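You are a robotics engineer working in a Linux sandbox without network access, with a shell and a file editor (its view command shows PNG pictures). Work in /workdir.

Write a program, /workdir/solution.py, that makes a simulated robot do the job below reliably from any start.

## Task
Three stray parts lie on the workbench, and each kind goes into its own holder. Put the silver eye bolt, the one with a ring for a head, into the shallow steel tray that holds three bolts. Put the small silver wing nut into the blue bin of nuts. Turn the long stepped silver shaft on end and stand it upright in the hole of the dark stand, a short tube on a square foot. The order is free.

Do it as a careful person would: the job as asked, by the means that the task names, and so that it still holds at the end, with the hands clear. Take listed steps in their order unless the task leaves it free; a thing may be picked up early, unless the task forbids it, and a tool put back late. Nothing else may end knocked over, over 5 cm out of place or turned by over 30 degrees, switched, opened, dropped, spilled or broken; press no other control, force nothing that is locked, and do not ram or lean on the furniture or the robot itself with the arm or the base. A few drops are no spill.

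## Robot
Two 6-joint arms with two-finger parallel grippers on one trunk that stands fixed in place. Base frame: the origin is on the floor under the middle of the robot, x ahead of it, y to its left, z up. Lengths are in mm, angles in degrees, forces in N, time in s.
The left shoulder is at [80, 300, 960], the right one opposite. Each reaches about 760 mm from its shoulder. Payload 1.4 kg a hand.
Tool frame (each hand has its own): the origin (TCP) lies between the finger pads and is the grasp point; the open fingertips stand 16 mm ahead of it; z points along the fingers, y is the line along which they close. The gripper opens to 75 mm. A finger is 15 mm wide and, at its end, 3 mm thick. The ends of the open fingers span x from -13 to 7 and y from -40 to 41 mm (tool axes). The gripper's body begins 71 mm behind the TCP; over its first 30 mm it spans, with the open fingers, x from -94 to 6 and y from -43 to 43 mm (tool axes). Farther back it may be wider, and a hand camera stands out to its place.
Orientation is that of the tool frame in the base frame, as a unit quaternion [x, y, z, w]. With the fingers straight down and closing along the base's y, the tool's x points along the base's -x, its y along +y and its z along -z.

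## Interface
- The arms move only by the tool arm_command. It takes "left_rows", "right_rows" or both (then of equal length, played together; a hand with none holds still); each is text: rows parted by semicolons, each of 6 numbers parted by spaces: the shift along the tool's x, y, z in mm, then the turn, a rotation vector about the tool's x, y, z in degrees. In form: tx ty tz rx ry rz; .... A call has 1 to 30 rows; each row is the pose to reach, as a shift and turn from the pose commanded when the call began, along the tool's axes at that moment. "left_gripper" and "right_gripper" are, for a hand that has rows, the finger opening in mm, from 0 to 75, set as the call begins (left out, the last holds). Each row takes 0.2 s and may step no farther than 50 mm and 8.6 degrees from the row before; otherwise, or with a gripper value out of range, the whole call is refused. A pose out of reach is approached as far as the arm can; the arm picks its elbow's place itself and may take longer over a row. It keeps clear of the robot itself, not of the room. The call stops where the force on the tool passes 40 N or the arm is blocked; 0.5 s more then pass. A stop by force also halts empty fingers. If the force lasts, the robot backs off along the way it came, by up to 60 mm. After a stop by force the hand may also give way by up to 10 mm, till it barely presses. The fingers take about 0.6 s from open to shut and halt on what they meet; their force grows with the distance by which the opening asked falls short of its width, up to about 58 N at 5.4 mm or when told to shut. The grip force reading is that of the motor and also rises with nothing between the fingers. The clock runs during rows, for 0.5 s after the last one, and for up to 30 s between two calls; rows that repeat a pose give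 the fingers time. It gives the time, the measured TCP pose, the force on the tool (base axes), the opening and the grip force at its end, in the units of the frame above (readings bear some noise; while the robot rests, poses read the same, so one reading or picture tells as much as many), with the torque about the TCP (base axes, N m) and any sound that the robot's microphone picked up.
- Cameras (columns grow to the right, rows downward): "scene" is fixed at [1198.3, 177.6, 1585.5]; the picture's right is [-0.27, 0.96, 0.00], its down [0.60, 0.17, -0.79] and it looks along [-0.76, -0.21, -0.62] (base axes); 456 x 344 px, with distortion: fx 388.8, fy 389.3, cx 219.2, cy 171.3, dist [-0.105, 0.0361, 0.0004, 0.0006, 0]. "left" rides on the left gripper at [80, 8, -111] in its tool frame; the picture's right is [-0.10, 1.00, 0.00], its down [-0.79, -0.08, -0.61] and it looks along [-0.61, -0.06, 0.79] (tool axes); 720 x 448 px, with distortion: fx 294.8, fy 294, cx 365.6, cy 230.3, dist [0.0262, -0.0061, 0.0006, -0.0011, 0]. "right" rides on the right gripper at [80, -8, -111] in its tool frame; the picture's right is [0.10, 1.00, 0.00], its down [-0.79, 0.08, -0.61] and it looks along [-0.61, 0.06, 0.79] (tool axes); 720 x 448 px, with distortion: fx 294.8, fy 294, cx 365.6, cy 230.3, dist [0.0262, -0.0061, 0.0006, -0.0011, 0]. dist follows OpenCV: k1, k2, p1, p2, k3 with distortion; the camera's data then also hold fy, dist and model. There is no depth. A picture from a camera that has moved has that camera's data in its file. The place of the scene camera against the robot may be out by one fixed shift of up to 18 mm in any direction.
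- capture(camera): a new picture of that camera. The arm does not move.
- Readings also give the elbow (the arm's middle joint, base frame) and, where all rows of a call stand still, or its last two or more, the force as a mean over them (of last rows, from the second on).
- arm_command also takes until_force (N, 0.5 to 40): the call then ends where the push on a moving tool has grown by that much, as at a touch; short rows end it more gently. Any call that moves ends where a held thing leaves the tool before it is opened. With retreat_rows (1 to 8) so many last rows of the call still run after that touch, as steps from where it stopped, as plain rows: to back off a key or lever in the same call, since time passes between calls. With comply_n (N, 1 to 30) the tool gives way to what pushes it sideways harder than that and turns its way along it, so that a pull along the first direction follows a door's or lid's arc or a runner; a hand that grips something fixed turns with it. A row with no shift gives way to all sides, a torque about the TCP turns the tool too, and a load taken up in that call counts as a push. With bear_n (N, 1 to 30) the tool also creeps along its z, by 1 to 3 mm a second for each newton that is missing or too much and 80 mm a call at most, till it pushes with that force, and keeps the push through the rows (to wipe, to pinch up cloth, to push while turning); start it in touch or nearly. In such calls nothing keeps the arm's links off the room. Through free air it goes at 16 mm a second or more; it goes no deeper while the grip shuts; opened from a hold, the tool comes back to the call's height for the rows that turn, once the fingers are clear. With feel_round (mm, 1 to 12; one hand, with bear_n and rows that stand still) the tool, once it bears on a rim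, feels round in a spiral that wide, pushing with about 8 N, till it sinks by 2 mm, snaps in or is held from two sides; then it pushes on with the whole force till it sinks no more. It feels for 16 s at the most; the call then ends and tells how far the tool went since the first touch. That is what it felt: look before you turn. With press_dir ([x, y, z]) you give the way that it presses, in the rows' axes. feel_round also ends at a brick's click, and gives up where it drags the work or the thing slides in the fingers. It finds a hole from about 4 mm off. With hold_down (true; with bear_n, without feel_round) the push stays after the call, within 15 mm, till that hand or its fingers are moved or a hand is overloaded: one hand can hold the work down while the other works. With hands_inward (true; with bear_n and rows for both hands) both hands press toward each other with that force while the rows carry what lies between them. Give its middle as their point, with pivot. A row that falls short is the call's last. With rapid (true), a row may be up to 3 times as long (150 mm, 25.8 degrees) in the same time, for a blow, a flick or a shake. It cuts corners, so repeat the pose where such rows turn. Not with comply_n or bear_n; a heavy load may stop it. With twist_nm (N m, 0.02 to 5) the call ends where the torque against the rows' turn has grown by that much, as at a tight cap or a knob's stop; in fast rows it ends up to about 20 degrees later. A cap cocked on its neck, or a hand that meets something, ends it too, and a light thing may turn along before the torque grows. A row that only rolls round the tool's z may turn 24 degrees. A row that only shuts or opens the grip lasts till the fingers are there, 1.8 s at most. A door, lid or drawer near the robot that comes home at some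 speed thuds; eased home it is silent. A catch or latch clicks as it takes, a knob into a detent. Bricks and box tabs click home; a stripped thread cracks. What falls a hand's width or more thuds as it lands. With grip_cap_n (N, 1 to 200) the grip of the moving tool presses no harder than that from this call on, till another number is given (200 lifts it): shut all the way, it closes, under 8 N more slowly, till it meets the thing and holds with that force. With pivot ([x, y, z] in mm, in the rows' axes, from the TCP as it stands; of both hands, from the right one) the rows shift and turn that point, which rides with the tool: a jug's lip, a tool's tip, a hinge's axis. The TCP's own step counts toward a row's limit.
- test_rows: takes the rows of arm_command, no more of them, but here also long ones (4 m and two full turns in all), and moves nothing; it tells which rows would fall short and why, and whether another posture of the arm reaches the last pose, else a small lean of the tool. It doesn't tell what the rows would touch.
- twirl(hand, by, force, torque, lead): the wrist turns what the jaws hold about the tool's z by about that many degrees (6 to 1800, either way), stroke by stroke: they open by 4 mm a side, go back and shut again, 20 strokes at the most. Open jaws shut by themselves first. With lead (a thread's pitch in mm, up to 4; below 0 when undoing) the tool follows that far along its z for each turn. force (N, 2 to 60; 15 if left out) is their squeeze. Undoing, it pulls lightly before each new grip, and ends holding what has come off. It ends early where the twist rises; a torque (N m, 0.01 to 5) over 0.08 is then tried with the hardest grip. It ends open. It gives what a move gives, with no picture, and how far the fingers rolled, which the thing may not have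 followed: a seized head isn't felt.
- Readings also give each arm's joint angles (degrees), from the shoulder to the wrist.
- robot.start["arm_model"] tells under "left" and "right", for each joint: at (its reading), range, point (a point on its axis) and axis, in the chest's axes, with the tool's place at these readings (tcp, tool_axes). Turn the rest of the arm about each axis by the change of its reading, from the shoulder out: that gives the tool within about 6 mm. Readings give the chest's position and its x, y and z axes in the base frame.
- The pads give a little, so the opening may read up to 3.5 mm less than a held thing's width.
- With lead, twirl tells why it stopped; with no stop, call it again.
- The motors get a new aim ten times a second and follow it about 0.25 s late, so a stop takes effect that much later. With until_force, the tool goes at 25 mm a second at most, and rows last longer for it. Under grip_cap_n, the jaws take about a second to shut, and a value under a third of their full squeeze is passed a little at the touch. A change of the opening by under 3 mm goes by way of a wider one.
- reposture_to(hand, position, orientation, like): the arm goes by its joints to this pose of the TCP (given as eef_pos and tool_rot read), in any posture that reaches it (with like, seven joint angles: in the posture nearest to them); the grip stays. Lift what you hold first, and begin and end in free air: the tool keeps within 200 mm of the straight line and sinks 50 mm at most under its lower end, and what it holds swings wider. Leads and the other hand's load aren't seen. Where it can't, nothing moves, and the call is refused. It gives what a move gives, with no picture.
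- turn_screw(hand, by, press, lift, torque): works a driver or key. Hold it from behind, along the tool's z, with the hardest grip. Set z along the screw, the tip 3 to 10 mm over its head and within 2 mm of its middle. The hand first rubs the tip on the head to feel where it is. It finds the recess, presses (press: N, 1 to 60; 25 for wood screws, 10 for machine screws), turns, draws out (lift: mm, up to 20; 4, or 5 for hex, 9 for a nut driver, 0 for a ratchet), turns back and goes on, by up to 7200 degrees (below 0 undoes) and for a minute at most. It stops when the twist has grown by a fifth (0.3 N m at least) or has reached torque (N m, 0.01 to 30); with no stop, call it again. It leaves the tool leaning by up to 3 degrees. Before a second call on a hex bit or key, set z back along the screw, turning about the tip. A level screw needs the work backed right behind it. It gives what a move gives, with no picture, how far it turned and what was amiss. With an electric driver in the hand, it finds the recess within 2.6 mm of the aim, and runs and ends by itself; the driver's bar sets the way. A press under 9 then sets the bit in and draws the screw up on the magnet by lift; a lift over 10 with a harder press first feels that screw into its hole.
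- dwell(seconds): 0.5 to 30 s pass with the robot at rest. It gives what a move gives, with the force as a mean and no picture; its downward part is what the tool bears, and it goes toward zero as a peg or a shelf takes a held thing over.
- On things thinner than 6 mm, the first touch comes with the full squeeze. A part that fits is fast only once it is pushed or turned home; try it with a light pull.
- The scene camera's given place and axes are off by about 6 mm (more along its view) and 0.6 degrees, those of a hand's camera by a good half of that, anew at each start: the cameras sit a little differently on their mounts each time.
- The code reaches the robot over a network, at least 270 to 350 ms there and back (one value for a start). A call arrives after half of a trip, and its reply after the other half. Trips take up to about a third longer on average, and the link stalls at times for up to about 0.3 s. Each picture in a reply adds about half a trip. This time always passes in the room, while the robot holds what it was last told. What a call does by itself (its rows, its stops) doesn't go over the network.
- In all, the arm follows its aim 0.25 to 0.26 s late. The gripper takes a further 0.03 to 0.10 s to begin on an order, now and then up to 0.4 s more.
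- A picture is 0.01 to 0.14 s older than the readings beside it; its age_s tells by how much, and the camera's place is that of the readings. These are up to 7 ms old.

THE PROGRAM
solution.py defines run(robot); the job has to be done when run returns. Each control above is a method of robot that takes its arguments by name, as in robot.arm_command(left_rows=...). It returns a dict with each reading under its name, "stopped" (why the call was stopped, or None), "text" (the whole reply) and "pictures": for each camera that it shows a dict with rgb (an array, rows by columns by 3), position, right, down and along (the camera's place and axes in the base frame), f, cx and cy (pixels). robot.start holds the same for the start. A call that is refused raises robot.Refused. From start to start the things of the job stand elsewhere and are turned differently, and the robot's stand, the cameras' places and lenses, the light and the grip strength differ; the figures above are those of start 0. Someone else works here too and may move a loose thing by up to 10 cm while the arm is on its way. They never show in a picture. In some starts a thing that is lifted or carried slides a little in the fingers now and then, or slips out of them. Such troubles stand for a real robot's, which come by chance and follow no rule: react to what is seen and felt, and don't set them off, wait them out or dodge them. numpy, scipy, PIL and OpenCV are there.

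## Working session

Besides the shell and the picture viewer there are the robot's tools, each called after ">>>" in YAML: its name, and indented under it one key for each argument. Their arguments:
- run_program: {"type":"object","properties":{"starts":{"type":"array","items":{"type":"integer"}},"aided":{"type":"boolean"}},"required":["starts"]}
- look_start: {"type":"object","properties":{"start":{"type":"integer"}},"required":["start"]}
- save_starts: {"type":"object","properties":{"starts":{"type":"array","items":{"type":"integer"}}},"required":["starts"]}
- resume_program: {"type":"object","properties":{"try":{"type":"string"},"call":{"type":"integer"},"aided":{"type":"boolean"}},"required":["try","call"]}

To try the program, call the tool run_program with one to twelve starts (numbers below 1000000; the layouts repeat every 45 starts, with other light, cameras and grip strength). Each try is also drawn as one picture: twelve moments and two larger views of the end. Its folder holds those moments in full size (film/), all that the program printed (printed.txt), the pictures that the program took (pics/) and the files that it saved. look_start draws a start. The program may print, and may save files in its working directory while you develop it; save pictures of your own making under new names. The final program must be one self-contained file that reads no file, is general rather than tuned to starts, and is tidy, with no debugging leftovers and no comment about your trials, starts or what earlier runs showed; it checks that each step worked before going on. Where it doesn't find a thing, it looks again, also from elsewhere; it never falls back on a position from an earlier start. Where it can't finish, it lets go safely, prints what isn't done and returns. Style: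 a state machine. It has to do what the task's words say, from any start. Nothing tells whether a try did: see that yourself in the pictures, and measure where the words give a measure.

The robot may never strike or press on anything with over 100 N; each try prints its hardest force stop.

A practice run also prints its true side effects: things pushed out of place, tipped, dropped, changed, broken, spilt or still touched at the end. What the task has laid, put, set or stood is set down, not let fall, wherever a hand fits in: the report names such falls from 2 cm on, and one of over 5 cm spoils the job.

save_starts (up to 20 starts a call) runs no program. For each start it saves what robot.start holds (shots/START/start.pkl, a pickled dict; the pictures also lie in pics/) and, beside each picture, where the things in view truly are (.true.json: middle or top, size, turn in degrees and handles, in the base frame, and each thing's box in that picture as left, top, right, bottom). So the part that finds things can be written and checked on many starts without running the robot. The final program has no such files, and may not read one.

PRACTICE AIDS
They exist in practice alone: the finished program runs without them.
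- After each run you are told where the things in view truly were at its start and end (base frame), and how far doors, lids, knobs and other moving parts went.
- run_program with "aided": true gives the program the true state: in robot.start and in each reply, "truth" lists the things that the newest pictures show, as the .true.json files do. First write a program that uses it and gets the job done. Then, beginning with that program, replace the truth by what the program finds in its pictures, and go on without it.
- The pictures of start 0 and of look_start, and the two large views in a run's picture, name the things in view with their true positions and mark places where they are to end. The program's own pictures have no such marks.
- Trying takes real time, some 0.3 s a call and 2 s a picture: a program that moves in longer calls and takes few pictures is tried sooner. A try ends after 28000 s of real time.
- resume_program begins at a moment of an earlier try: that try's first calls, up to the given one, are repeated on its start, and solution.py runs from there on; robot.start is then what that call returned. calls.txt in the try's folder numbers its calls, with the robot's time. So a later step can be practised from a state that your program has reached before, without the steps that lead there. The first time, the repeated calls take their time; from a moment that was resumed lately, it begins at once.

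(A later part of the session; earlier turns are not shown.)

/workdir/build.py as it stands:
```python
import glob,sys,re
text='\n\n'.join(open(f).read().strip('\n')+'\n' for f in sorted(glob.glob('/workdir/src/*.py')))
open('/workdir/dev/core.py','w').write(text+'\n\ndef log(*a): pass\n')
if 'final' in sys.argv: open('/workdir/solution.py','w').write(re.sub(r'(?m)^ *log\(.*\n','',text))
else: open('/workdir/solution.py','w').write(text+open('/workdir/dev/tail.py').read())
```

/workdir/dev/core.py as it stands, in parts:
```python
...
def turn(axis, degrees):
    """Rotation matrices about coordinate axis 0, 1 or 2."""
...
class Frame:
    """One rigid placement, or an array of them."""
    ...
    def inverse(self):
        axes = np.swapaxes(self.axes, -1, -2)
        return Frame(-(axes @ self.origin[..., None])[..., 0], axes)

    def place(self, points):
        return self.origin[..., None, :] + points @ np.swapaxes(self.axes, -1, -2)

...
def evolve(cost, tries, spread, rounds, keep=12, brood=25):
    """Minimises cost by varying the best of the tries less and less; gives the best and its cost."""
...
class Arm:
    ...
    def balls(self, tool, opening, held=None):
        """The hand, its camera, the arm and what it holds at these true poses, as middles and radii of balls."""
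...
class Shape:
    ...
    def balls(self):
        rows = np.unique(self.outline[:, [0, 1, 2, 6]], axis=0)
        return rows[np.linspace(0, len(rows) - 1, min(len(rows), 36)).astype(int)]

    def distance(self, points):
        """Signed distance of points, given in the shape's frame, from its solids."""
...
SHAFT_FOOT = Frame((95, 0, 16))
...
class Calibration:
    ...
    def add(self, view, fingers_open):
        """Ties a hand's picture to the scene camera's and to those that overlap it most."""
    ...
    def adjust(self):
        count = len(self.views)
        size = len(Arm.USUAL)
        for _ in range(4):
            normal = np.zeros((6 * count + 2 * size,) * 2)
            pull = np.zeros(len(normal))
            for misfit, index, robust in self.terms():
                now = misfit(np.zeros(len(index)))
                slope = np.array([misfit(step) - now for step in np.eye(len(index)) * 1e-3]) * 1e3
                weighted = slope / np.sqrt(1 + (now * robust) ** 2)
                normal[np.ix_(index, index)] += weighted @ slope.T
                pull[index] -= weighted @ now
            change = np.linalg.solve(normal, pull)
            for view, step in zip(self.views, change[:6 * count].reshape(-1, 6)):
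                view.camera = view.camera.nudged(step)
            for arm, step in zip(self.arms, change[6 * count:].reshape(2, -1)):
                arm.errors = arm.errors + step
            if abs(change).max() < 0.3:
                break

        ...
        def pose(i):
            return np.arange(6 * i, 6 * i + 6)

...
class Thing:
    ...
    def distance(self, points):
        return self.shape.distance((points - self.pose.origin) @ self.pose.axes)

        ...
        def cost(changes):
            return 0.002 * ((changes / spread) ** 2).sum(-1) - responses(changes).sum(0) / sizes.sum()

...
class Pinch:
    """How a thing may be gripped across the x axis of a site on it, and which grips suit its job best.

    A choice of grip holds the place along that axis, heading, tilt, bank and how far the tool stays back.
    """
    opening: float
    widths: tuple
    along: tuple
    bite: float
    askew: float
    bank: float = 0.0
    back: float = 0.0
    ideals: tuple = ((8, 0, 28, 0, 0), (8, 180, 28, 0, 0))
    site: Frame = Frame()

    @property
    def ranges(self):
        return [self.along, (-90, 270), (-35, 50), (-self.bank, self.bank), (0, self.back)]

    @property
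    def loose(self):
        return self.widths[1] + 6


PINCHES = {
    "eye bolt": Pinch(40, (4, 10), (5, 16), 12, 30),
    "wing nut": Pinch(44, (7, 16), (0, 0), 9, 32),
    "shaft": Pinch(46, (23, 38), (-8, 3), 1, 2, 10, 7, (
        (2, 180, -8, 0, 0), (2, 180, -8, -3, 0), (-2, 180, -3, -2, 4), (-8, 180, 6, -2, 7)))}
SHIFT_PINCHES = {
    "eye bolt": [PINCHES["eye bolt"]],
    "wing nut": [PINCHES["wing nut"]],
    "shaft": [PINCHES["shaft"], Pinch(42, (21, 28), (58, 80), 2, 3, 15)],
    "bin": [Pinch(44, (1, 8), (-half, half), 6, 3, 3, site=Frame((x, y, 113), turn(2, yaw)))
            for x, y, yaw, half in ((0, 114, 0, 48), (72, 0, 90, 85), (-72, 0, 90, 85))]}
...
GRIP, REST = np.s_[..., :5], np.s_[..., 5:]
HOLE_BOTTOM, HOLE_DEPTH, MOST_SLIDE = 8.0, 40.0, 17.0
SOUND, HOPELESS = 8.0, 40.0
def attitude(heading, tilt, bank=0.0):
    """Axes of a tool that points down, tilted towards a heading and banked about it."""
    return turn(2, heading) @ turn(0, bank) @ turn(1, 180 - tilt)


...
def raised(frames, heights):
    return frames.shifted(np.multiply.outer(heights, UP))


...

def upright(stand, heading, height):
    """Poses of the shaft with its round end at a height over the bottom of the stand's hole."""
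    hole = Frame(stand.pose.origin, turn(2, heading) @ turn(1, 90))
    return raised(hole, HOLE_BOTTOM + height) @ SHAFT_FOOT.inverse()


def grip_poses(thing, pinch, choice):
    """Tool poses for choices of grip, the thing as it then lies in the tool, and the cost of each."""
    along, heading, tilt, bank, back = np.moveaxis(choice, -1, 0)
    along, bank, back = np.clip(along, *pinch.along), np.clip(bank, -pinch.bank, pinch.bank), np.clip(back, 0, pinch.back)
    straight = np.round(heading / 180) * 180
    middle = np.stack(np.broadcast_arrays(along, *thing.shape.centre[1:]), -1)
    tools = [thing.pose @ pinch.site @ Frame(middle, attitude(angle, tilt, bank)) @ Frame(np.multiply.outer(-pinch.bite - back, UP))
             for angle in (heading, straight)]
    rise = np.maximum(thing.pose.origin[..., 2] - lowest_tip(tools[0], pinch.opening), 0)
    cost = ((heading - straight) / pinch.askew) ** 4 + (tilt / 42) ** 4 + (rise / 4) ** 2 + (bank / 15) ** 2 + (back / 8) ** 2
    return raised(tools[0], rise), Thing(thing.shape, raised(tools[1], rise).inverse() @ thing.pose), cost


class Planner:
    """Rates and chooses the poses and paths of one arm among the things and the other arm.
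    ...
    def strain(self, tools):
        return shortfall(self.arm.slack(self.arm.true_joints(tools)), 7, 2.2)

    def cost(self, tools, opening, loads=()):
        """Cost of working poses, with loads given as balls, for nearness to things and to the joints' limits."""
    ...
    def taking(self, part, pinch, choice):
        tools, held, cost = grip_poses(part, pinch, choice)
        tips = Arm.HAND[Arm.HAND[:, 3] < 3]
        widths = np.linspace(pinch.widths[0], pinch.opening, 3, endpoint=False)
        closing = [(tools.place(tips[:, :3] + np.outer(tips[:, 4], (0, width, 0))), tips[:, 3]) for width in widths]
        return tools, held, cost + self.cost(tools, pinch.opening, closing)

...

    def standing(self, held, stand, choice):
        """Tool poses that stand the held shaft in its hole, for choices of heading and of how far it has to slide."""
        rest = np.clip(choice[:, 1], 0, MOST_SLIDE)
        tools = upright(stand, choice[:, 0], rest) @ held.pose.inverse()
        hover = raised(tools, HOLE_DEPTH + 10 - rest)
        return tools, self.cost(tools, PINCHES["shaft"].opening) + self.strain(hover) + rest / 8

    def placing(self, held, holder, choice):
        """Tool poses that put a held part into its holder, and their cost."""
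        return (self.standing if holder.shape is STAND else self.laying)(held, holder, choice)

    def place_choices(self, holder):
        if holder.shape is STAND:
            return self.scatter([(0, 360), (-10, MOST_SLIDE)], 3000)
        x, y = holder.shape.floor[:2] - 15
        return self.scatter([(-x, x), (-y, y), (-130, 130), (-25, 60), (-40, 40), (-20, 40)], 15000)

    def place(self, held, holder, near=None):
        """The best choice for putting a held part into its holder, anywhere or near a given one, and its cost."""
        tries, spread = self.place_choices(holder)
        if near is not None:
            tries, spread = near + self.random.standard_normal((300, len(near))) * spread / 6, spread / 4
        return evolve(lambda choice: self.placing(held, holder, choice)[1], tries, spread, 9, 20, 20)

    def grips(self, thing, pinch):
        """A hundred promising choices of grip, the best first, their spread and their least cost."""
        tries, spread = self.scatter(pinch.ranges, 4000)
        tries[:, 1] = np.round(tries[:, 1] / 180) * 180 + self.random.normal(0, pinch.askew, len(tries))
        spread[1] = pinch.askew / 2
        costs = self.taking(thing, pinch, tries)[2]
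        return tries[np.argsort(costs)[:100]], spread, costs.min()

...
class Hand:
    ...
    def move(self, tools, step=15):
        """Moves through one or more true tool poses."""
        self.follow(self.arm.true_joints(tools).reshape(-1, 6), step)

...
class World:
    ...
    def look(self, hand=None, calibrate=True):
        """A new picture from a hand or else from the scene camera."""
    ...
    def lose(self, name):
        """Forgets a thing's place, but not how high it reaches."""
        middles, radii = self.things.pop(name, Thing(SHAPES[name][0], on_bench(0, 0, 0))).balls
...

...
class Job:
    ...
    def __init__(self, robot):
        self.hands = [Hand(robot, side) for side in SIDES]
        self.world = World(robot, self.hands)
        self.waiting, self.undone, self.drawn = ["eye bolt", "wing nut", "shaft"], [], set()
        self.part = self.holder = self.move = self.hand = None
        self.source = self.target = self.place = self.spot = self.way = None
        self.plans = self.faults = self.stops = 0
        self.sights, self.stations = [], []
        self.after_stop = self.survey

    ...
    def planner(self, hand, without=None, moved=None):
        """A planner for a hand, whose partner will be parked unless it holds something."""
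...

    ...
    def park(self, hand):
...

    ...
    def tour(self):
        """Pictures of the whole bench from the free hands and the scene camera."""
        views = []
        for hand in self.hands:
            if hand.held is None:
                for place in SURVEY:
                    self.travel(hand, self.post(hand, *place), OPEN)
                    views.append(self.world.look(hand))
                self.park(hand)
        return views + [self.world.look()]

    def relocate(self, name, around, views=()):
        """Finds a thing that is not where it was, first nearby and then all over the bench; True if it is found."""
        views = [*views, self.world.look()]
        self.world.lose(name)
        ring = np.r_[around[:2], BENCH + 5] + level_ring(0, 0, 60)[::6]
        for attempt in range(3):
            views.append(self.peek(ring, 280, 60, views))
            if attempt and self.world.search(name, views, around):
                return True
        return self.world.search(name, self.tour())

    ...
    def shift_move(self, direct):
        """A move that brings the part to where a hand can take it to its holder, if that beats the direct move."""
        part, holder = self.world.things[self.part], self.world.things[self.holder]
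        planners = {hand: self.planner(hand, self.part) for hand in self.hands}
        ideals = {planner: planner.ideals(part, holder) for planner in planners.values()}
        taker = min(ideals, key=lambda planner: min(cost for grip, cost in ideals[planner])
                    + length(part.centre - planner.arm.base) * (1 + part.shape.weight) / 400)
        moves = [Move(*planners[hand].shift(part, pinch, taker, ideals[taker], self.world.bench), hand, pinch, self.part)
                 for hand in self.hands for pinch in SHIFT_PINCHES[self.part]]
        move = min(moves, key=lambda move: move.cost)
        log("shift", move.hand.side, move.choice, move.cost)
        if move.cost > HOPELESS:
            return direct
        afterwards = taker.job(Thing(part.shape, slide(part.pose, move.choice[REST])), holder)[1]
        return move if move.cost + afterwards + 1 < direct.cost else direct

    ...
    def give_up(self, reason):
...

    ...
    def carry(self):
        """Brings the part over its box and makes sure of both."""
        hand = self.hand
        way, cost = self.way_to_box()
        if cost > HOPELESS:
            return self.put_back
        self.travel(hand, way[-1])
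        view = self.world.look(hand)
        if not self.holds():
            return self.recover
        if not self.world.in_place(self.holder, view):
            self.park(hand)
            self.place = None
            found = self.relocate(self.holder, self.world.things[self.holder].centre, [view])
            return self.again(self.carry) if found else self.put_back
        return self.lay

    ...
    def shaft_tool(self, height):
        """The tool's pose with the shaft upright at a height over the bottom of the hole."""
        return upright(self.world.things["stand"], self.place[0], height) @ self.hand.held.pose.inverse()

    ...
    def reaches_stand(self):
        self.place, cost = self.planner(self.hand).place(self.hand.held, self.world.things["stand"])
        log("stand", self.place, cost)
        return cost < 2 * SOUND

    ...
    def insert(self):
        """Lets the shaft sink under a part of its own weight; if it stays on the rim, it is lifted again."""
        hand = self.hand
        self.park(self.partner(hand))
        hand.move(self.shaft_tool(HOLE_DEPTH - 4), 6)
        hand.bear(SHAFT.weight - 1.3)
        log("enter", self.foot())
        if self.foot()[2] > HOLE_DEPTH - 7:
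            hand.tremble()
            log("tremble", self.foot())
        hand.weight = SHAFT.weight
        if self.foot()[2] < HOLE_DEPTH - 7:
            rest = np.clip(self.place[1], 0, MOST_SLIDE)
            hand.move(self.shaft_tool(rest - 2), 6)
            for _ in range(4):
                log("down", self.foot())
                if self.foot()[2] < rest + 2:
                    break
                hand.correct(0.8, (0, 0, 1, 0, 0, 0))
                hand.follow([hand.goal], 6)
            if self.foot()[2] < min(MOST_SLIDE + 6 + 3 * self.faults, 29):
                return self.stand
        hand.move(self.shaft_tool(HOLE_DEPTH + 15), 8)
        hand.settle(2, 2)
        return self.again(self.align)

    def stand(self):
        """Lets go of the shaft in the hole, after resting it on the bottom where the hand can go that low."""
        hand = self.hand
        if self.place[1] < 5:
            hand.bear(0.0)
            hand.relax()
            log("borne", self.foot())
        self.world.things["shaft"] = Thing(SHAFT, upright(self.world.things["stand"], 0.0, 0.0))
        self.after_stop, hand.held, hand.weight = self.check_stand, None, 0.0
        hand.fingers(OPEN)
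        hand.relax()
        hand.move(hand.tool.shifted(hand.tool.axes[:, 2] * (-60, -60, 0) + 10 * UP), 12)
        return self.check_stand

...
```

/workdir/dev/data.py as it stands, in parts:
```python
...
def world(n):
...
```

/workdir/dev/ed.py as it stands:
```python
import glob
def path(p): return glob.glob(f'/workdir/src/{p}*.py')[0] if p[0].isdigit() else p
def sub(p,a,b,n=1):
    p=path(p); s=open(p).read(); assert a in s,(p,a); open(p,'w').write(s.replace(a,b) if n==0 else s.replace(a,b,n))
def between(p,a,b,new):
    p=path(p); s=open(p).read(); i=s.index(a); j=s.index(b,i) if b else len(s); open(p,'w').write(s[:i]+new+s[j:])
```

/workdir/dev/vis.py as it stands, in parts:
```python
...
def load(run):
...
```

```bash
cd /workdir && dev/py - <<'E'
from ed import *
sub('70','''        views = [*views, self.world.look()]
        self.world.lose(name)
''','''        self.world.lose(name)
        for hand in self.hands:
            if hand.held:
                self.park(hand)
        views = [*views, self.world.look()]
''')
sub('70','''            self.park(hand)
            self.place = None
''','''            self.place = None
''')
E
python build.py; dev/st 015_start11 | head -40; ls runs/015_start11/ck
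```

```text
> search bin <577.8 -235.1 860 y122 m0.52 v7>
> search stand <788.0 67.5 860 y74 m0.45 v9>
> search tray <618.4 193.0 860 y-0 m0.45 v8>
> search shaft <529.7 170.9 876 y-90 m0.32 v6>
> search eye bolt <511.2 54.7 864 y-1 m0.40 v6>
> search wing nut <586.6 124.0 867 y176 m0.30 v8>
> STATE plan eye bolt
> direct left [4.8 219.3 -18.3 0. 0. 39.3 -6.9 -110.6 -6.3 28.9 -12.4] 7.10
> width 6.20
> STATE carry eye bolt
> drop 10.33
> STATE check_box eye bolt
> lies in <665.4 181.5 866 y55 m0.26 v1> <627.7 201.1 866 y-77 m0.24 v1> <584.8 204.0 866 y-12 m0.20 v1> <618.8 201.4 866 y-81 m0.20 v1>
> STATE plan wing nut
> direct left None inf
> shift left None inf
> STATE plan shaft
> direct left None inf
> shift left [74.3 0.3 19.9 2.3 0. -14.5 -69.6 -2.5] 2.65
> width 25.10
> STATE drag shaft
> STATE let_lie shaft
> lies <517.7 104.8 876 y-93 m0.29 v2>
> STATE plan shaft
> direct left [0.7 179.7 1.3 -5.6 2.6 167.7 14. ] 2.25
> width 32.80
> STATE raise_shaft shaft
> stand [168. 14.] 1.89
> STATE sight shaft
> hanging 0.30 [-3.1 0. -8.3 0.3 1.2 0. ]
> stand [168.3 8.6] 1.93
> over [-0.4 0.3 8. -0.2 -0.8 0.1] 0.33 [-0.5 0.2 1.9 -0. -0.4 -0. ]
> foot [-0.9 0.3 41.7]
> STATE insert shaft
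> enter [-2.7 -0.2 32.5]
> down [0.7 0.5 22.8]
> STATE stand shaft
> STATE check_stand shaft
> standing 0.28 [1.4 0.7 0.1 -0.1 -0. -0. ]
> STATE finish None
021_choose.pkl
021_plan.pkl
022_approach.pkl
024_grasp.pkl
032_lift.pkl
033_carry.pkl
035_lay.pkl
045_check_box.pkl
048_choose.pkl
048_plan.pkl
049_choose.pkl
049_plan.pkl
050_approach.pkl
053_grasp.pkl
059_drag.pkl
064_let_lie.pkl
071_plan.pkl
072_approach.pkl
074_grasp.pkl
081_lift.pkl
083_raise_shaft.pkl
122_sight.pkl
128_align.pkl
140_insert.pkl
151_stand.pkl
154_check_stand.pkl
158_choose.pkl
158_finish.pkl
a140042468229840.npz
a140042468231280.npz
a140042468233008.npz
a140042468237712.npz
a140042468237904.npz
a140042470195536.npz
a140042470195920.npz
a140042470197648.npz
a140042470198224.npz
a140042470199952.npz
a140042470200048.npz
a140042470201584.npz
a140042470204176.npz
a140042470204272.npz
a140042470204656.npz
a140042470205328.npz
a140042470206960.npz
a140042470208208.npz
a140042470210128.npz
a140042470211472.npz
a140042471000368.npz
a140042471001520.npz
a140042471001808.npz
a140042471001904.npz
a140042471003728.npz
a140042471007184.npz
a140042471009872.npz
a140042471010352.npz
a140042471012080.npz
a140042471013616.npz
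a140042514598384.npz
a140042514600688.npz
a140042514600880.npz
a140042514601168.npz
a140042514602128.npz
a140042514602992.npz
a140042514603952.npz
a140042514604048.npz
a140042514604528.npz
a140042514605104.npz
a140042514605968.npz
a140042514606736.npz
a140042514609808.npz
a140042514974448.npz
a140042514974640.npz
a140042514976464.npz
a140042514977424.npz
a140042514978672.npz
a140042514980016.npz
a140042514982896.npz
a140042514985872.npz
a140042514985968.npz
a140042514986352.npz
a140042514986928.npz
a140042514987504.npz
a140042514988080.npz
a140042514988368.npz
a140042550209456.npz
a140042550211568.npz
a140042550460944.npz
a140042550461232.npz
a140042550462768.npz
a140042550465072.npz
a140042550466704.npz
a140042550466992.npz
a140042550467952.npz
a140042550468336.npz
a140042550468912.npz
a140042550469968.npz
a140042550472176.npz
a140042550474288.npz
a140042550475632.npz
a140042550476016.npz
a140042550478864.npz
a140042550479056.npz
a140042550481648.npz
a140042550483760.npz
a140042550485296.npz
a140042550486448.npz
a140042550486736.npz
a140042550487024.npz
a140042550487216.npz
a140042550488368.npz
a140042550490768.npz
a140042550490864.npz
a140042550490960.npz
a140042550493072.npz
```

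```bash
cd /workdir && dev/py - <<'E'
from ed import *
sub('50','''    site: Frame = Frame()

''','''    site: Frame = Frame()
    risk: float = 0.0

''')
sub('50','''    "eye bolt": [PINCHES["eye bolt"]],
    "wing nut": [PINCHES["wing nut"]],
''','''    "eye bolt": [PINCHES["eye bolt"], Pinch(24, (4, 10), (0, 30), 12, 15, 25, risk=3)],
    "wing nut": [PINCHES["wing nut"], Pinch(27, (7, 16), (0, 0), 9, 12, 25, risk=3),
                 Pinch(56, (30, 43), (0, 0), 9, 8, site=Frame(axes=turn(2, 90)), risk=3)],
''')
sub('50','''    cost = ((heading - straight) / pinch.askew) ** 4 + (tilt / 42) ** 4 + (rise / 4) ** 2 + (bank / 15) ** 2 + (back / 8) ** 2
    return raised(tools[0], rise), Thing(thing.shape, raised(tools[1], rise).inverse() @ thing.pose), cost
''','''    cost = ((heading - straight) / pinch.askew) ** 4 + (tilt / 42) ** 4 + (rise / 4) ** 2 + (bank / 15) ** 2 + (back / 8) ** 2
    return raised(tools[0], rise), Thing(thing.shape, raised(tools[1], rise).inverse() @ thing.pose), cost + pinch.risk
''')
E
python build.py; python - <<'E'
import json,glob
for t in json.load(open(glob.glob('/workdir/shots/11/pics/*scene*.true.json')[0]))['things']: print({k:v for k,v in t.items() if k!='box'})
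E
cat > dev/gr.py <<'E'
from data import *
for n in map(int,sys.argv[1:]):
    T,C,A=world(n); out=[]
    for part in ('eye bolt','wing nut'):
        if part not in T: out.append(part+' unseen'); continue
        row=[]
        for pinch in SHIFT_PINCHES[part]:
            best=1e9
            for s,o,m in (('left','right',-1),('right','left',1)):
                P=Planner(A[s],[t for k,t in T.items() if k!=part]+C,A[o].balls(Frame((380,330*m,1080),attitude(0,25)),75))
                g,sp,l=P.grips(T[part],pinch); c,cost=evolve(lambda c:P.taking(T[part],pinch,c)[2],g,sp,5); best=min(best,cost)
            row.append(best)
        gap=min((t.distance(T[part].balls[0])-T[part].balls[1]).min() for k,t in T.items() if k!=part)
        out.append(f'{part} gap {gap:4.0f} {np.array(row)}')
    print(n,*out,sep='   ',flush=True)
E
(dev/py dev/gr.py $(seq 0 19) > /tmp/g1.txt &  dev/py dev/gr.py $(seq 20 39) > /tmp/g2.txt; wait); cat /tmp/g1.txt /tmp/g2.txt
```

```text
{'name': 'eye bolt', 'centre': [520.0, 60.0, 864.0], 'size': [85.0, 32.0, 8.0], 'yaw': 0.0, 'tilt': 0, 'foot_top_z': [860.0, 868.0]}
{'name': 'bolt tray', 'centre': [620.0, 200.0, 874.0], 'size': [150.0, 100.0, 28.0], 'yaw': 0.0, 'tilt': 0, 'foot_top_z': [860.0, 888.0]}
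{'name': 'wing nut', 'centre': [588.0, 131.0, 870.0], 'size': [38.0, 12.0, 19.0], 'yaw': -179.0, 'tilt': 0, 'foot_top_z': [860.0, 879.0]}
{'name': 'parts bin', 'centre': [581.0, -230.0, 922.0], 'size': [150.0, 235.0, 125.0], 'yaw': 123.0, 'tilt': 0, 'foot_top_z': [860.0, 985.0], 'handles': [[677.0, -168.0, 925.0]]}
{'name': 'layshaft', 'centre': [529.0, 180.0, 876.0], 'size': [32.0, 32.0, 190.0], 'yaw': -94.0, 'tilt': 90, 'foot_top_z': [860.0, 892.0]}
{'name': 'shaft stand', 'centre': [790.0, 76.0, 884.0], 'size': [80.0, 80.0, 48.0], 'yaw': 165.0, 'tilt': 0, 'foot_top_z': [860.0, 908.0]}
{'name': 'flange bolt', 'centre': [621.0, 227.0, 872.0], 'size': [40.0, 16.0, 19.0], 'yaw': 0.0, 'tilt': 8, 'foot_top_z': [860.0, 884.0]}
{'name': 'flange bolt', 'centre': [611.0, 200.0, 872.0], 'size': [40.0, 16.0, 19.0], 'yaw': 0.0, 'tilt': 8, 'foot_top_z': [860.0, 884.0]}
{'name': 'flange bolt', 'centre': [601.0, 173.0, 872.0], 'size': [40.0, 16.0, 19.0], 'yaw': 0.0, 'tilt': 8, 'foot_top_z': [860.0, 884.0]}
{'name': 'nut', 'centre': [552.0, -203.0, 868.0], 'size': [20.0, 17.0, 8.0], 'yaw': -53.0, 'tilt': 0, 'foot_top_z': [864.0, 872.0]}
{'name': 'nut', 'centre': [575.0, -228.0, 868.0], 'size': [20.0, 17.0, 8.0], 'yaw': -76.0, 'tilt': 0, 'foot_top_z': [864.0, 872.0]}
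{'name': 'nut', 'centre': [598.0, -213.0, 868.0], 'size': [20.0, 17.0, 8.0], 'yaw': -145.0, 'tilt': 0, 'foot_top_z': [864.0, 872.0]}
{'name': 'nut', 'centre': [589.0, -180.0, 868.0], 'size': [20.0, 17.0, 8.0], 'yaw': -122.0, 'tilt': 0, 'foot_top_z': [864.0, 872.0]}
{'name': 'nut', 'centre': [611.0, -167.0, 868.0], 'size': [20.0, 17.0, 8.0], 'yaw': 169.0, 'tilt': 0, 'foot_top_z': [864.0, 872.0]}
{'name': 'nut', 'centre': [638.0, -188.0, 868.0], 'size': [20.0, 17.0, 8.0], 'yaw': 146.0, 'tilt': 0, 'foot_top_z': [864.0, 872.0]}
{'name': 'synchro ring', 'centre': [785.0, 280.0, 864.0], 'size': [68.0, 71.0, 8.0], 'yaw': -90.0, 'tilt': 0, 'foot_top_z': [860.0, 868.0]}
0   eye bolt gap   25 [0.5 3.6]   wing nut gap   30 [ 2.6  6.5 10.1]
1   eye bolt gap   55 [1.7 4.9]   wing nut gap   38 [ 5.   4.9 36.7]
2   eye bolt gap   20 [5.3 4.9]   wing nut gap   23 [1.2 4.9 3.5]
3   eye bolt gap   28 [0.7 3.7]   wing nut gap   40 [ 0.7  3.8 58.5]
4   eye bolt gap   20 [6.4 5.1]   wing nut gap   32 [0.5 3.5 3.6]
5   eye bolt gap   20 [5.6 4.9]   wing nut gap   22 [0.2 3.2 3.1]
6   eye bolt gap   46 [0.1 3.1]   wing nut gap   46 [1.1 4.4 3.6]
7   eye bolt gap   27 [0.1 3.1]   wing nut gap   74 [2.5 6.9 3.6]
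8   eye bolt gap   20 [5.9 4.9]   wing nut gap   45 [0.2 3.2 3.2]
9   eye bolt gap   21 [2.8 7.4]   wing nut gap   72 [0.5 3.8 3.2]
10   eye bolt gap   20 [5.3 4.9]   wing nut gap   52 [ 0.5  3.6 13.7]
11   eye bolt gap   20 [5.3 4.9]   wing nut gap   12 [38.2 24.1 39.6]
12   eye bolt gap   26 [0.1 3. ]   wing nut gap   26 [0.1 3.1 3.2]
13   eye bolt gap   51 [1.  3.9]   wing nut gap   19 [ 0.3  3.3 10.7]
14   eye bolt gap   24 [0.2 3.2]   wing nut gap   23 [0.9 4.4 5.4]
15   eye bolt gap   61 [2.4 4.5]   wing nut gap   23 [0.9 4.  5.1]
16   eye bolt gap   36 [0.7 4.7]   wing nut gap   37 [ 1.4  4.5 90.8]
17   eye bolt gap   52 [0.3 3.3]   wing nut gap   52 [0.1 3.1 3.2]
18   eye bolt gap   33 [0.9 3.8]   wing nut gap   28 [0.9 4.3 3.8]
19   eye bolt gap   30 [0.6 3.7]   wing nut gap   56 [ 2.   5.8 17.9]
20   eye bolt gap   20 [5.3 4.6]   wing nut gap   81 [0.2 3.2 3.2]
21   eye bolt gap   20 [5.3 4.9]   wing nut gap   48 [1.1 4.8 3.7]
22   eye bolt gap   42 [0.5 3.5]   wing nut gap   28 [  3.    5.  115.9]
23   eye bolt gap   58 [0.5 3.4]   wing nut gap   34 [1.  4.4 7.6]
24   eye bolt gap   50 [1.8 5.5]   wing nut gap   49 [0.2 3.2 3.1]
25   eye bolt gap   45 [2.1 5.2]   wing nut gap   60 [0.3 3.3 9.7]
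26   eye bolt gap   20 [6.  5.1]   wing nut gap   46 [0.5 3.5 4.2]
27   eye bolt gap   20 [6.  5.1]   wing nut gap   42 [0.3 3.4 3.4]
28   eye bolt gap   20 [5.3 4.6]   wing nut gap   77 [1.1 4.1 3.8]
29   eye bolt gap   20 [6.  5.1]   wing nut gap   42 [2.  6.  4.3]
30   eye bolt gap   20 [10.1  5. ]   wing nut gap   34 [4.1 9.4 3.9]
31   eye bolt gap   45 [0. 3.]   wing nut gap   51 [0.3 3.3 4.2]
32   eye bolt gap   20 [5.3 4.9]   wing nut gap   38 [0.2 3.2 3.3]
33   eye bolt gap   24 [0. 3.]   wing nut gap   28 [0.6 3.6 3.5]
34   eye bolt gap   43 [0.5 3.5]   wing nut gap   49 [0.2 3.4 3.2]
35   eye bolt gap   20 [5.3 4.6]   wing nut gap   51 [2.5 6.1 3.5]
36   eye bolt gap   43 [0.8 3.8]   wing nut gap   22 [2.8 3.9 3. ]
37   eye bolt gap   36 [0.1 3. ]   wing nut gap   31 [1.4 4.3 3.3]
38   eye bolt gap   20 [5.3 4.9]   wing nut gap   51 [0.4 3.5 3.4]
39   eye bolt gap   36 [1.6 4.8]   wing nut gap   55 [0.2 3.2 3.1]
```

```bash
cd /workdir && dev/py - <<'E'
from ed import *
sub('50','Pinch(27, (7, 16), (0, 0), 9, 12, 25, risk=3)','Pinch(24, (7, 16), (0, 0), 9, 12, 25, risk=3)')
sub('50','(-2, 180, -3, -2, 4), (-8, 180, 6, -2, 7)))}','(-2, 180, -3, -2, 4), (-8, 180, 6, -2, 7), (-8, 180, -1, -2, 7)))}')
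sub('50','HOLE_BOTTOM, HOLE_DEPTH, MOST_SLIDE = 8.0, 40.0, 17.0','HOLE_BOTTOM, HOLE_DEPTH, HOLE_PLAY = 8.0, 40.0, 2.6\nMOST_SLIDE, MOST_LEAN = 17.0, 9.0')
between('50','def upright(','def grip_poses','''def upright(stand, heading, height, lean=0.0):
    """Poses of the shaft with its round end at a height over the bottom of the stand's hole, leant to the heading."""
    hole = Frame(stand.pose.origin, turn(2, heading) @ turn(1, 90 + lean))
    return raised(hole, HOLE_BOTTOM + height) @ SHAFT_FOOT.inverse()


def seating(choice):
    """Heading, the way left to slide and lean of the shaft when it is let go; the more it leans, the less deep it gets."""
    lean = np.clip(choice[..., 2], 0, MOST_LEAN)
    rest = np.maximum(np.clip(choice[..., 1], 0, MOST_SLIDE), HOLE_DEPTH - HOLE_PLAY / np.radians(lean + 0.01))
    return choice[..., 0], rest, lean


''')
between('50','    def standing(','    def placing(','''    def standing(self, held, stand, choice):
        """Tool poses that stand the held shaft in its hole, for choices of seating."""
        heading, rest, lean = seating(choice)
        tools = upright(stand, heading, rest, lean) @ held.pose.inverse()
        hover = raised(tools, HOLE_DEPTH + 10 - rest)
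        return tools, self.cost(tools, PINCHES["shaft"].opening) + self.strain(hover) + rest / 8 + lean / 3 + (lean / 5) ** 2

''')
sub('50','[(0, 360), (-10, MOST_SLIDE)], 3000)','[(0, 360), (-10, MOST_SLIDE), (-MOST_LEAN, MOST_LEAN + 2)], 6000)')
sub('70','''        return upright(self.world.things["stand"], self.place[0], height) @ self.hand.held.pose.inverse()''','''        heading, rest, lean = seating(self.place)
        return upright(self.world.things["stand"], heading, height, lean) @ self.hand.held.pose.inverse()''')
sub('70','return cost < 2 * SOUND','return cost < HOPELESS')
sub('70','''        for _ in range(4):
            hand.move(self.shaft_tool(HOLE_DEPTH + 8), 8)
''','''        for _ in range(4):
            if self.planner(hand).strain(self.shaft_tool(HOLE_DEPTH)) > 6 and not self.reaches_stand():
                return self.put_back
            hand.move(self.shaft_tool(HOLE_DEPTH + 8), 8)
''')
sub('70','rest = np.clip(self.place[1], 0, MOST_SLIDE)\n','rest = seating(self.place)[1]\n')
sub('70','min(MOST_SLIDE + 6 + 3 * self.faults, 29)','min(max(rest, MOST_SLIDE) + 6 + 3 * self.faults, 29)')
sub('70','if self.place[1] < 5:','if seating(self.place)[1] < 5:')
sub('70','''        if move.cost > HOPELESS:
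            return self.give_up("no hand can get at it")
''','''        if move.cost > 2 * SOUND and self.waiting and self.part not in self.put_off:
            self.put_off.add(self.part)
            self.waiting.append(self.part)
            return self.choose
        if move.cost > HOPELESS:
            return self.give_up("no hand can get at it")
''')
sub('70','''        self.waiting, self.undone, self.drawn = ["eye bolt", "wing nut", "shaft"], [], set()
''','''        self.waiting, self.undone = ["eye bolt", "wing nut", "shaft"], []
        self.put_off, self.drawn = set(), set()
''')
E
python build.py; grep -n "lean" src/*.py | grep -v "^src/20" | head -30
```

```text
src/40_things.py:121:def lean(pose, change):
src/40_things.py:122:    """The upright shaft's pose, shifted by x, y and z and leant about its foot."""
src/40_things.py:128:    return fit(shaft, views, (), (0, 1, 2), lean, (5, 5, 5, 2, 2))
src/50_plan.py:66:def upright(stand, heading, height, lean=0.0):
src/50_plan.py:67:    """Poses of the shaft with its round end at a height over the bottom of the stand's hole, leant to the heading."""
src/50_plan.py:68:    hole = Frame(stand.pose.origin, turn(2, heading) @ turn(1, 90 + lean))
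src/50_plan.py:73:    """Heading, the way left to slide and lean of the shaft when it is let go; the more it leans, the less deep it gets."""
src/50_plan.py:74:    lean = np.clip(choice[..., 2], 0, MOST_LEAN)
src/50_plan.py:75:    rest = np.maximum(np.clip(choice[..., 1], 0, MOST_SLIDE), HOLE_DEPTH - HOLE_PLAY / np.radians(lean + 0.01))
src/50_plan.py:76:    return choice[..., 0], rest, lean
src/50_plan.py:171:        heading, rest, lean = seating(choice)
src/50_plan.py:172:        tools = upright(stand, heading, rest, lean) @ held.pose.inverse()
src/50_plan.py:174:        return tools, self.cost(tools, PINCHES["shaft"].opening) + self.strain(hover) + rest / 8 + lean / 3 + (lean / 5) ** 2
src/50_plan.py:269:        back, lean = table((0, 0.4, 0.8), (0, 0.06, 0.12, 0.2))
src/50_plan.py:273:        swing = steps * np.outer(lean, np.cross(outward / length(outward), UP))
src/50_plan.py:275:        cost = self.cost(tools, opening, [] if held is None else [held.at(tools).balls]).mean(0) + lean + 0.2 * abs(back - 0.4)
src/70_job.py:413:        heading, rest, lean = seating(self.place)
src/70_job.py:414:        return upright(self.world.things["stand"], heading, height, lean) @ self.hand.held.pose.inverse()
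```

```bash
cd /workdir && dev/py - <<'E'
from ed import *
sub('40','def lean(pose, change):','def leant(pose, change):')
sub('40','(0, 1, 2), lean, (5','(0, 1, 2), leant, (5')
E
python build.py; cat dev/config.py
```

```text
(no output)
```

>>> run_program:
  starts: [3,11,17,19,26,32]
  aided: true

```text
start 3: the program ran to its end; ended at 593 s after 255 calls; force stops 0; side effects: none; picture: runs/018_start3/film.png
truly, at the start (base frame, mm): eye bolt middle [573.0, -5.0, 864.0], turned -4.0 degrees; bolt tray middle [670.0, 150.0, 874.0], turned 0.0 degrees; wing nut middle [617.0, -59.0, 870.0], turned -7.0 degrees; parts bin middle [618.0, -296.0, 922.0], turned -173.0 degrees; layshaft middle [579.0, 130.0, 876.0], turned -94.0 degrees; shaft stand middle [721.0, -25.0, 884.0], turned -143.0 degrees; nut middle [610.0, -273.0, 868.0], turned -81.0 degrees; nut middle [614.0, -300.0, 868.0], turned -12.0 degrees; nut middle [655.0, -257.0, 868.0], turned -104.0 degrees; nut middle [650.0, -232.0, 868.0], turned -173.0 degrees; nut middle [662.0, -302.0, 868.0], turned -35.0 degrees; nut middle [667.0, -331.0, 868.0], turned 34.0 degrees; flange bolt middle [671.0, 177.0, 872.0], turned 0.0 degrees; flange bolt middle [661.0, 150.0, 872.0], turned 0.0 degrees; flange bolt middle [651.0, 123.0, 872.0], turned 0.0 degrees; right workbench drawer middle [787.0, -199.0, 735.0], slid to 0.0 (shut 0.0, open 565.0)
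truly, at the end (base frame, mm): eye bolt middle [711.0, 147.0, 868.0], turned 64.0 degrees; bolt tray middle [671.0, 150.0, 874.0], turned 0.0 degrees; wing nut middle [639.0, -362.0, 875.0], turned 75.0 degrees; parts bin middle [618.0, -296.0, 922.0], turned -173.0 degrees; layshaft middle [722.0, -25.0, 963.0], turned -17.0 degrees; shaft stand middle [721.0, -25.0, 884.0], turned -143.0 degrees; nut middle [581.0, -311.0, 868.0], turned 11.0 degrees; nut middle [613.0, -301.0, 868.0], turned -12.0 degrees; nut middle [610.0, -273.0, 868.0], turned -81.0 degrees; nut middle [604.0, -227.0, 868.0], turned -150.0 degrees; nut middle [661.0, -302.0, 868.0], turned -35.0 degrees; nut middle [655.0, -257.0, 868.0], turned -104.0 degrees; nut middle [650.0, -233.0, 868.0], turned -173.0 degrees; nut middle [666.0, -332.0, 868.0], turned 34.0 degrees; flange bolt middle [672.0, 177.0, 872.0], turned 0.0 degrees; flange bolt middle [661.0, 145.0, 871.0], turned 4.0 degrees
truly, parts that move: right workbench drawer slides from 0 (shut) to 565 (open) mm: 0 at the start, 0 to 0 on the way, 0 at the end; ball bearing inner race turns from 0 (shut) to 360 (open) degrees: -0 at the start, -0 to -0 on the way, -0 at the end
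All three parts are in their holders.

start 11: the program ran to its end; ended at 622 s after 224 calls; force stops 0; side effects: none; picture: runs/018_start11/film.png
truly, at the start (base frame, mm): eye bolt middle [520.0, 60.0, 864.0], turned 0.0 degrees; bolt tray middle [620.0, 200.0, 874.0], turned 0.0 degrees; wing nut middle [588.0, 131.0, 870.0], turned -179.0 degrees; parts bin middle [581.0, -230.0, 922.0], turned 123.0 degrees; layshaft middle [529.0, 180.0, 876.0], turned -94.0 degrees; shaft stand middle [790.0, 76.0, 884.0], turned 165.0 degrees; flange bolt middle [621.0, 227.0, 872.0], turned 0.0 degrees; flange bolt middle [611.0, 200.0, 872.0], turned 0.0 degrees; flange bolt middle [601.0, 173.0, 872.0], turned 0.0 degrees; nut middle [552.0, -203.0, 868.0], turned -53.0 degrees; nut middle [575.0, -228.0, 868.0], turned -76.0 degrees; nut middle [598.0, -213.0, 868.0], turned -145.0 degrees; nut middle [589.0, -180.0, 868.0], turned -122.0 degrees; nut middle [611.0, -167.0, 868.0], turned 169.0 degrees; nut middle [638.0, -188.0, 868.0], turned 146.0 degrees; synchro ring middle [785.0, 280.0, 864.0], turned -90.0 degrees
truly, at the end (base frame, mm): eye bolt middle [667.0, 198.0, 868.0], turned 62.0 degrees; bolt tray middle [619.0, 203.0, 874.0], turned -2.0 degrees; wing nut middle [509.0, -276.0, 874.0], turned -145.0 degrees; parts bin middle [581.0, -230.0, 922.0], turned 123.0 degrees; layshaft middle [790.0, 76.0, 963.0], turned -8.0 degrees; shaft stand middle [790.0, 76.0, 884.0], turned 165.0 degrees; nut middle [552.0, -203.0, 868.0], turned -53.0 degrees; nut middle [575.0, -228.0, 868.0], turned -76.0 degrees; nut middle [598.0, -213.0, 868.0], turned -145.0 degrees; flange bolt middle [621.0, 235.0, 871.0], turned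 -6.0 degrees; flange bolt middle [610.0, 203.0, 872.0], turned -1.0 degrees; flange bolt middle [599.0, 182.0, 871.0], turned -6.0 degrees; nut middle [589.0, -180.0, 868.0], turned -122.0 degrees; nut middle [632.0, -246.0, 868.0], turned -168.0 degrees; nut middle [611.0, -167.0, 868.0], turned 169.0 degrees; nut middle [652.0, -232.0, 868.0], turned 123.0 degrees
truly, parts that move: ball bearing inner race turns from 0 (shut) to 360 (open) degrees: -0 at the start, -0 to -0 on the way, -0 at the end
All three parts are in their holders.

start 17: the program ran to its end; ended at 2473 s after 1081 calls; force stops 1, the hardest at 44 N; side effects: bolt tray was pushed out of place; wing nut was let fall 2 cm into its place; picture: runs/018_start17/film.png
truly, at the start (base frame, mm): eye bolt middle [557.0, 63.0, 864.0], turned 44.0 degrees; bolt tray middle [620.0, 250.0, 874.0], turned 0.0 degrees; wing nut middle [526.0, -29.0, 870.0], turned -30.0 degrees; parts bin middle [696.0, -117.0, 922.0], turned 178.0 degrees; layshaft middle [529.0, 230.0, 876.0], turned -94.0 degrees; shaft stand middle [778.0, 63.0, 884.0], turned -92.0 degrees; flange bolt middle [601.0, 223.0, 872.0], turned 0.0 degrees; flange bolt middle [611.0, 250.0, 872.0], turned 0.0 degrees; flange bolt middle [621.0, 277.0, 872.0], turned 0.0 degrees; nut middle [657.0, -125.0, 868.0], turned 2.0 degrees; nut middle [660.0, -82.0, 868.0], turned -67.0 degrees; nut middle [691.0, -121.0, 868.0], turned -21.0 degrees; nut middle [692.0, -93.0, 868.0], turned -90.0 degrees; nut middle [738.0, -160.0, 868.0], turned 25.0 degrees; nut middle [738.0, -130.0, 868.0], turned -44.0 degrees; synchro ring middle [785.0, 330.0, 864.0], turned -90.0 degrees
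truly, at the end (base frame, mm): eye bolt middle [709.0, 253.0, 868.0], turned 69.0 degrees; bolt tray middle [672.0, 245.0, 874.0], turned 9.0 degrees; wing nut middle [634.0, -171.0, 870.0], turned -77.0 degrees; parts bin middle [667.0, -128.0, 922.0], turned 158.0 degrees; layshaft middle [564.0, 160.0, 877.0], turned 4.0 degrees; shaft stand middle [780.0, 62.0, 884.0], turned -91.0 degrees; flange bolt middle [667.0, 266.0, 871.0], turned 13.0 degrees; flange bolt middle [661.0, 238.0, 871.0], turned 12.0 degrees; flange bolt middle [653.0, 210.0, 871.0], turned 13.0 degrees; nut middle [628.0, -123.0, 868.0], turned -18.0 degrees; nut middle [692.0, -183.0, 868.0], turned 5.0 degrees; nut middle [645.0, -84.0, 868.0], turned -87.0 degrees; nut middle [703.0, -155.0, 868.0], turned -64.0 degrees; nut middle [655.0, -60.0, 868.0], turned -156.0 degrees
truly, parts that move: right workbench drawer slides from 0 (shut) to 565 (open) mm: 0 at the start, 0 to 0 on the way, 0 at the end; ball bearing inner race turns from 0 (shut) to 360 (open) degrees: -0 at the start, -0 to -0 on the way, -0 at the end
A move was stopped: stopped in row 2 (left hand): the force on the tool passed its limit at 44 N (the readings are from after the stop); the commanded pose is now the measured one
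A move was stopped: stopped in row 5 (left hand): the arm was blocked; the commanded pose is now the measured one
A move was stopped: stopped in row 2 (left hand): the arm was blocked; the commanded pose is now the measured one
A move was stopped: stopped in row 3 (left hand): the arm was blocked; the commanded pose is now the measured one
A move was stopped: stopped in row 3 (left hand): the arm was blocked; the commanded pose is now the measured one
A move was stopped: stopped in row 2 (left hand): the arm was blocked; the commanded pose is now the measured one
A move was stopped: stopped in row 3 (left hand): the arm was blocked; the commanded pose is now the measured one
A move was stopped: stopped in row 3 (left hand): the arm was blocked; the commanded pose is now the measured one
Not done: the shaft is not in the stand: too many tries failed

start 19: the program ran to its end; ended at 639 s after 276 calls; force stops 0; side effects: none; picture: runs/018_start19/film.png
truly, at the start (base frame, mm): eye bolt middle [594.0, 120.0, 864.0], turned -73.0 degrees; bolt tray middle [620.0, 250.0, 874.0], turned 0.0 degrees; wing nut middle [662.0, 37.0, 870.0], turned 19.0 degrees; parts bin middle [621.0, -214.0, 922.0], turned 116.0 degrees; layshaft middle [529.0, 230.0, 876.0], turned -94.0 degrees; shaft stand middle [760.0, -27.0, 884.0], turned 167.0 degrees; nut middle [604.0, -272.0, 868.0], turned -37.0 degrees; flange bolt middle [601.0, 223.0, 872.0], turned 0.0 degrees; flange bolt middle [611.0, 250.0, 872.0], turned 0.0 degrees; flange bolt middle [621.0, 277.0, 872.0], turned 0.0 degrees; nut middle [595.0, -184.0, 868.0], turned -60.0 degrees; nut middle [615.0, -211.0, 868.0], turned -83.0 degrees; nut middle [630.0, -257.0, 868.0], turned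 -106.0 degrees; nut middle [640.0, -199.0, 868.0], turned -152.0 degrees; nut middle [634.0, -166.0, 868.0], turned -129.0 degrees; nut middle [670.0, -236.0, 868.0], turned -175.0 degrees
truly, at the end (base frame, mm): eye bolt middle [670.0, 254.0, 868.0], turned 64.0 degrees; bolt tray middle [621.0, 250.0, 874.0], turned 0.0 degrees; wing nut middle [711.0, -194.0, 874.0], turned -2.0 degrees; parts bin middle [621.0, -214.0, 922.0], turned 116.0 degrees; layshaft middle [760.0, -28.0, 963.0], turned -25.0 degrees; shaft stand middle [760.0, -27.0, 884.0], turned 167.0 degrees; nut middle [604.0, -272.0, 868.0], turned -37.0 degrees; flange bolt middle [611.0, 256.0, 871.0], turned -4.0 degrees; flange bolt middle [601.0, 229.0, 871.0], turned -4.0 degrees; flange bolt middle [621.0, 283.0, 871.0], turned -4.0 degrees; nut middle [630.0, -257.0, 868.0], turned -106.0 degrees; nut middle [595.0, -184.0, 868.0], turned -60.0 degrees; nut middle [615.0, -211.0, 868.0], turned -83.0 degrees; nut middle [640.0, -199.0, 868.0], turned -152.0 degrees; nut middle [634.0, -166.0, 868.0], turned -129.0 degrees; nut middle [670.0, -236.0, 868.0], turned -175.0 degrees
truly, parts that move: ball bearing inner race turns from 0 (shut) to 360 (open) degrees: -0 at the start, -0 to -0 on the way, -0 at the end
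All three parts are in their holders.

start 26: the program ran to its end; ended at 1185 s after 533 calls; force stops 0; side effects: chest wing nut on the floor; stock nut on the floor; stock nut on the floor; stock nut on the floor; stock nut on the floor; stock nut on the floor; picture: runs/018_start26/film.png
truly, at the start (base frame, mm): eye bolt middle [570.0, 60.0, 864.0], turned 0.0 degrees; bolt tray middle [670.0, 200.0, 874.0], turned 0.0 degrees; wing nut middle [566.0, -5.0, 870.0], turned 176.0 degrees; parts bin middle [735.0, -139.0, 922.0], turned -174.0 degrees; layshaft middle [579.0, 180.0, 876.0], turned -94.0 degrees; shaft stand middle [701.0, 70.0, 884.0], turned -129.0 degrees; flange bolt middle [661.0, 200.0, 872.0], turned 0.0 degrees; flange bolt middle [671.0, 227.0, 872.0], turned 0.0 degrees; flange bolt middle [651.0, 173.0, 872.0], turned 0.0 degrees; nut middle [698.0, -152.0, 868.0], turned 10.0 degrees; nut middle [695.0, -109.0, 868.0], turned -59.0 degrees; nut middle [693.0, -84.0, 868.0], turned -128.0 degrees; nut middle [730.0, -143.0, 868.0], turned -13.0 degrees; nut middle [728.0, -116.0, 868.0], turned -82.0 degrees; nut middle [724.0, -69.0, 868.0], turned -151.0 degrees; nut middle [783.0, -176.0, 868.0], turned 33.0 degrees
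truly, at the end (base frame, mm): eye bolt middle [712.0, 201.0, 868.0], turned 62.0 degrees; bolt tray middle [671.0, 200.0, 874.0], turned 0.0 degrees; layshaft middle [701.0, 70.0, 963.0], turned 3.0 degrees; shaft stand middle [699.0, 70.0, 884.0], turned -129.0 degrees; flange bolt middle [671.0, 222.0, 871.0], turned 5.0 degrees; flange bolt middle [661.0, 195.0, 871.0], turned 4.0 degrees; flange bolt middle [651.0, 168.0, 871.0], turned 4.0 degrees
truly, parts that move: right workbench drawer slides from 0 (shut) to 565 (open) mm: 0 at the start, 0 to 0 on the way, 0 at the end; ball bearing inner race turns from 0 (shut) to 360 (open) degrees: -0 at the start, -0 to -0 on the way, -0 at the end; vice jaw slides from 0 (shut) to 80 (open) mm: -0 at the start, -0 to -0 on the way, -0 at the end; dowel pin slides from 0 (shut) to 10 (open) mm: 0 at the start, 0 to 0 on the way, 0 at the end
A move was stopped: it found no way there; nothing moved
Not done: the wing nut is not in the bin: the bin was not found

start 32: the program ran to its end; ended at 458 s after 143 calls; force stops 0; side effects: none; picture: runs/018_start32/film.png
truly, at the start (base frame, mm): eye bolt middle [520.0, 60.0, 864.0], turned 0.0 degrees; bolt tray middle [620.0, 200.0, 874.0], turned 0.0 degrees; wing nut middle [508.0, 0.0, 870.0], turned -176.0 degrees; parts bin middle [577.0, -146.0, 922.0], turned -67.0 degrees; layshaft middle [529.0, 180.0, 876.0], turned -94.0 degrees; shaft stand middle [801.0, 71.0, 884.0], turned -157.0 degrees; flange bolt middle [621.0, 227.0, 872.0], turned 0.0 degrees; flange bolt middle [611.0, 200.0, 872.0], turned 0.0 degrees; flange bolt middle [601.0, 173.0, 872.0], turned 0.0 degrees; nut middle [582.0, -149.0, 868.0],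 turned 94.0 degrees; nut middle [571.0, -102.0, 868.0], turned 71.0 degrees; nut middle [598.0, -90.0, 868.0], turned 140.0 degrees; synchro ring middle [785.0, 280.0, 864.0], turned -90.0 degrees; round pump cover middle [798.0, 390.0, 867.0], turned -90.0 degrees; idler gear middle [790.0, 180.0, 874.0], turned -90.0 degrees; thrust washer middle [778.0, 503.0, 862.0], turned -90.0 degrees
truly, at the end (base frame, mm): eye bolt middle [662.0, 193.0, 868.0], turned 59.0 degrees; bolt tray middle [621.0, 200.0, 874.0], turned 0.0 degrees; wing nut middle [645.0, -115.0, 874.0], turned -146.0 degrees; parts bin middle [577.0, -146.0, 922.0], turned -67.0 degrees; layshaft middle [509.0, 188.0, 876.0], turned -73.0 degrees; shaft stand middle [801.0, 71.0, 884.0], turned -157.0 degrees; nut middle [561.0, -193.0, 868.0], turned 48.0 degrees; nut middle [557.0, -160.0, 868.0], turned 25.0 degrees; nut middle [529.0, -121.0, 868.0], turned 2.0 degrees; flange bolt middle [621.0, 222.0, 871.0], turned 4.0 degrees; flange bolt middle [611.0, 195.0, 871.0], turned 4.0 degrees; flange bolt middle [601.0, 178.0, 871.0], turned -4.0 degrees; nut middle [601.0, -178.0, 868.0], turned 117.0 degrees; nut middle [582.0, -149.0, 868.0], turned 94.0 degrees; nut middle [571.0, -102.0, 868.0], turned 71.0 degrees; nut middle [598.0, -90.0, 868.0], turned 140.0 degrees
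truly, parts that move: right workbench drawer slides from 0 (shut) to 565 (open) mm: 0 at the start, 0 to 0 on the way, 0 at the end; ball bearing inner race turns from 0 (shut) to 360 (open) degrees: -0 at the start, -0 to -0 on the way, -0 at the end
Not done: the shaft is not in the stand: no hand can get at it
```

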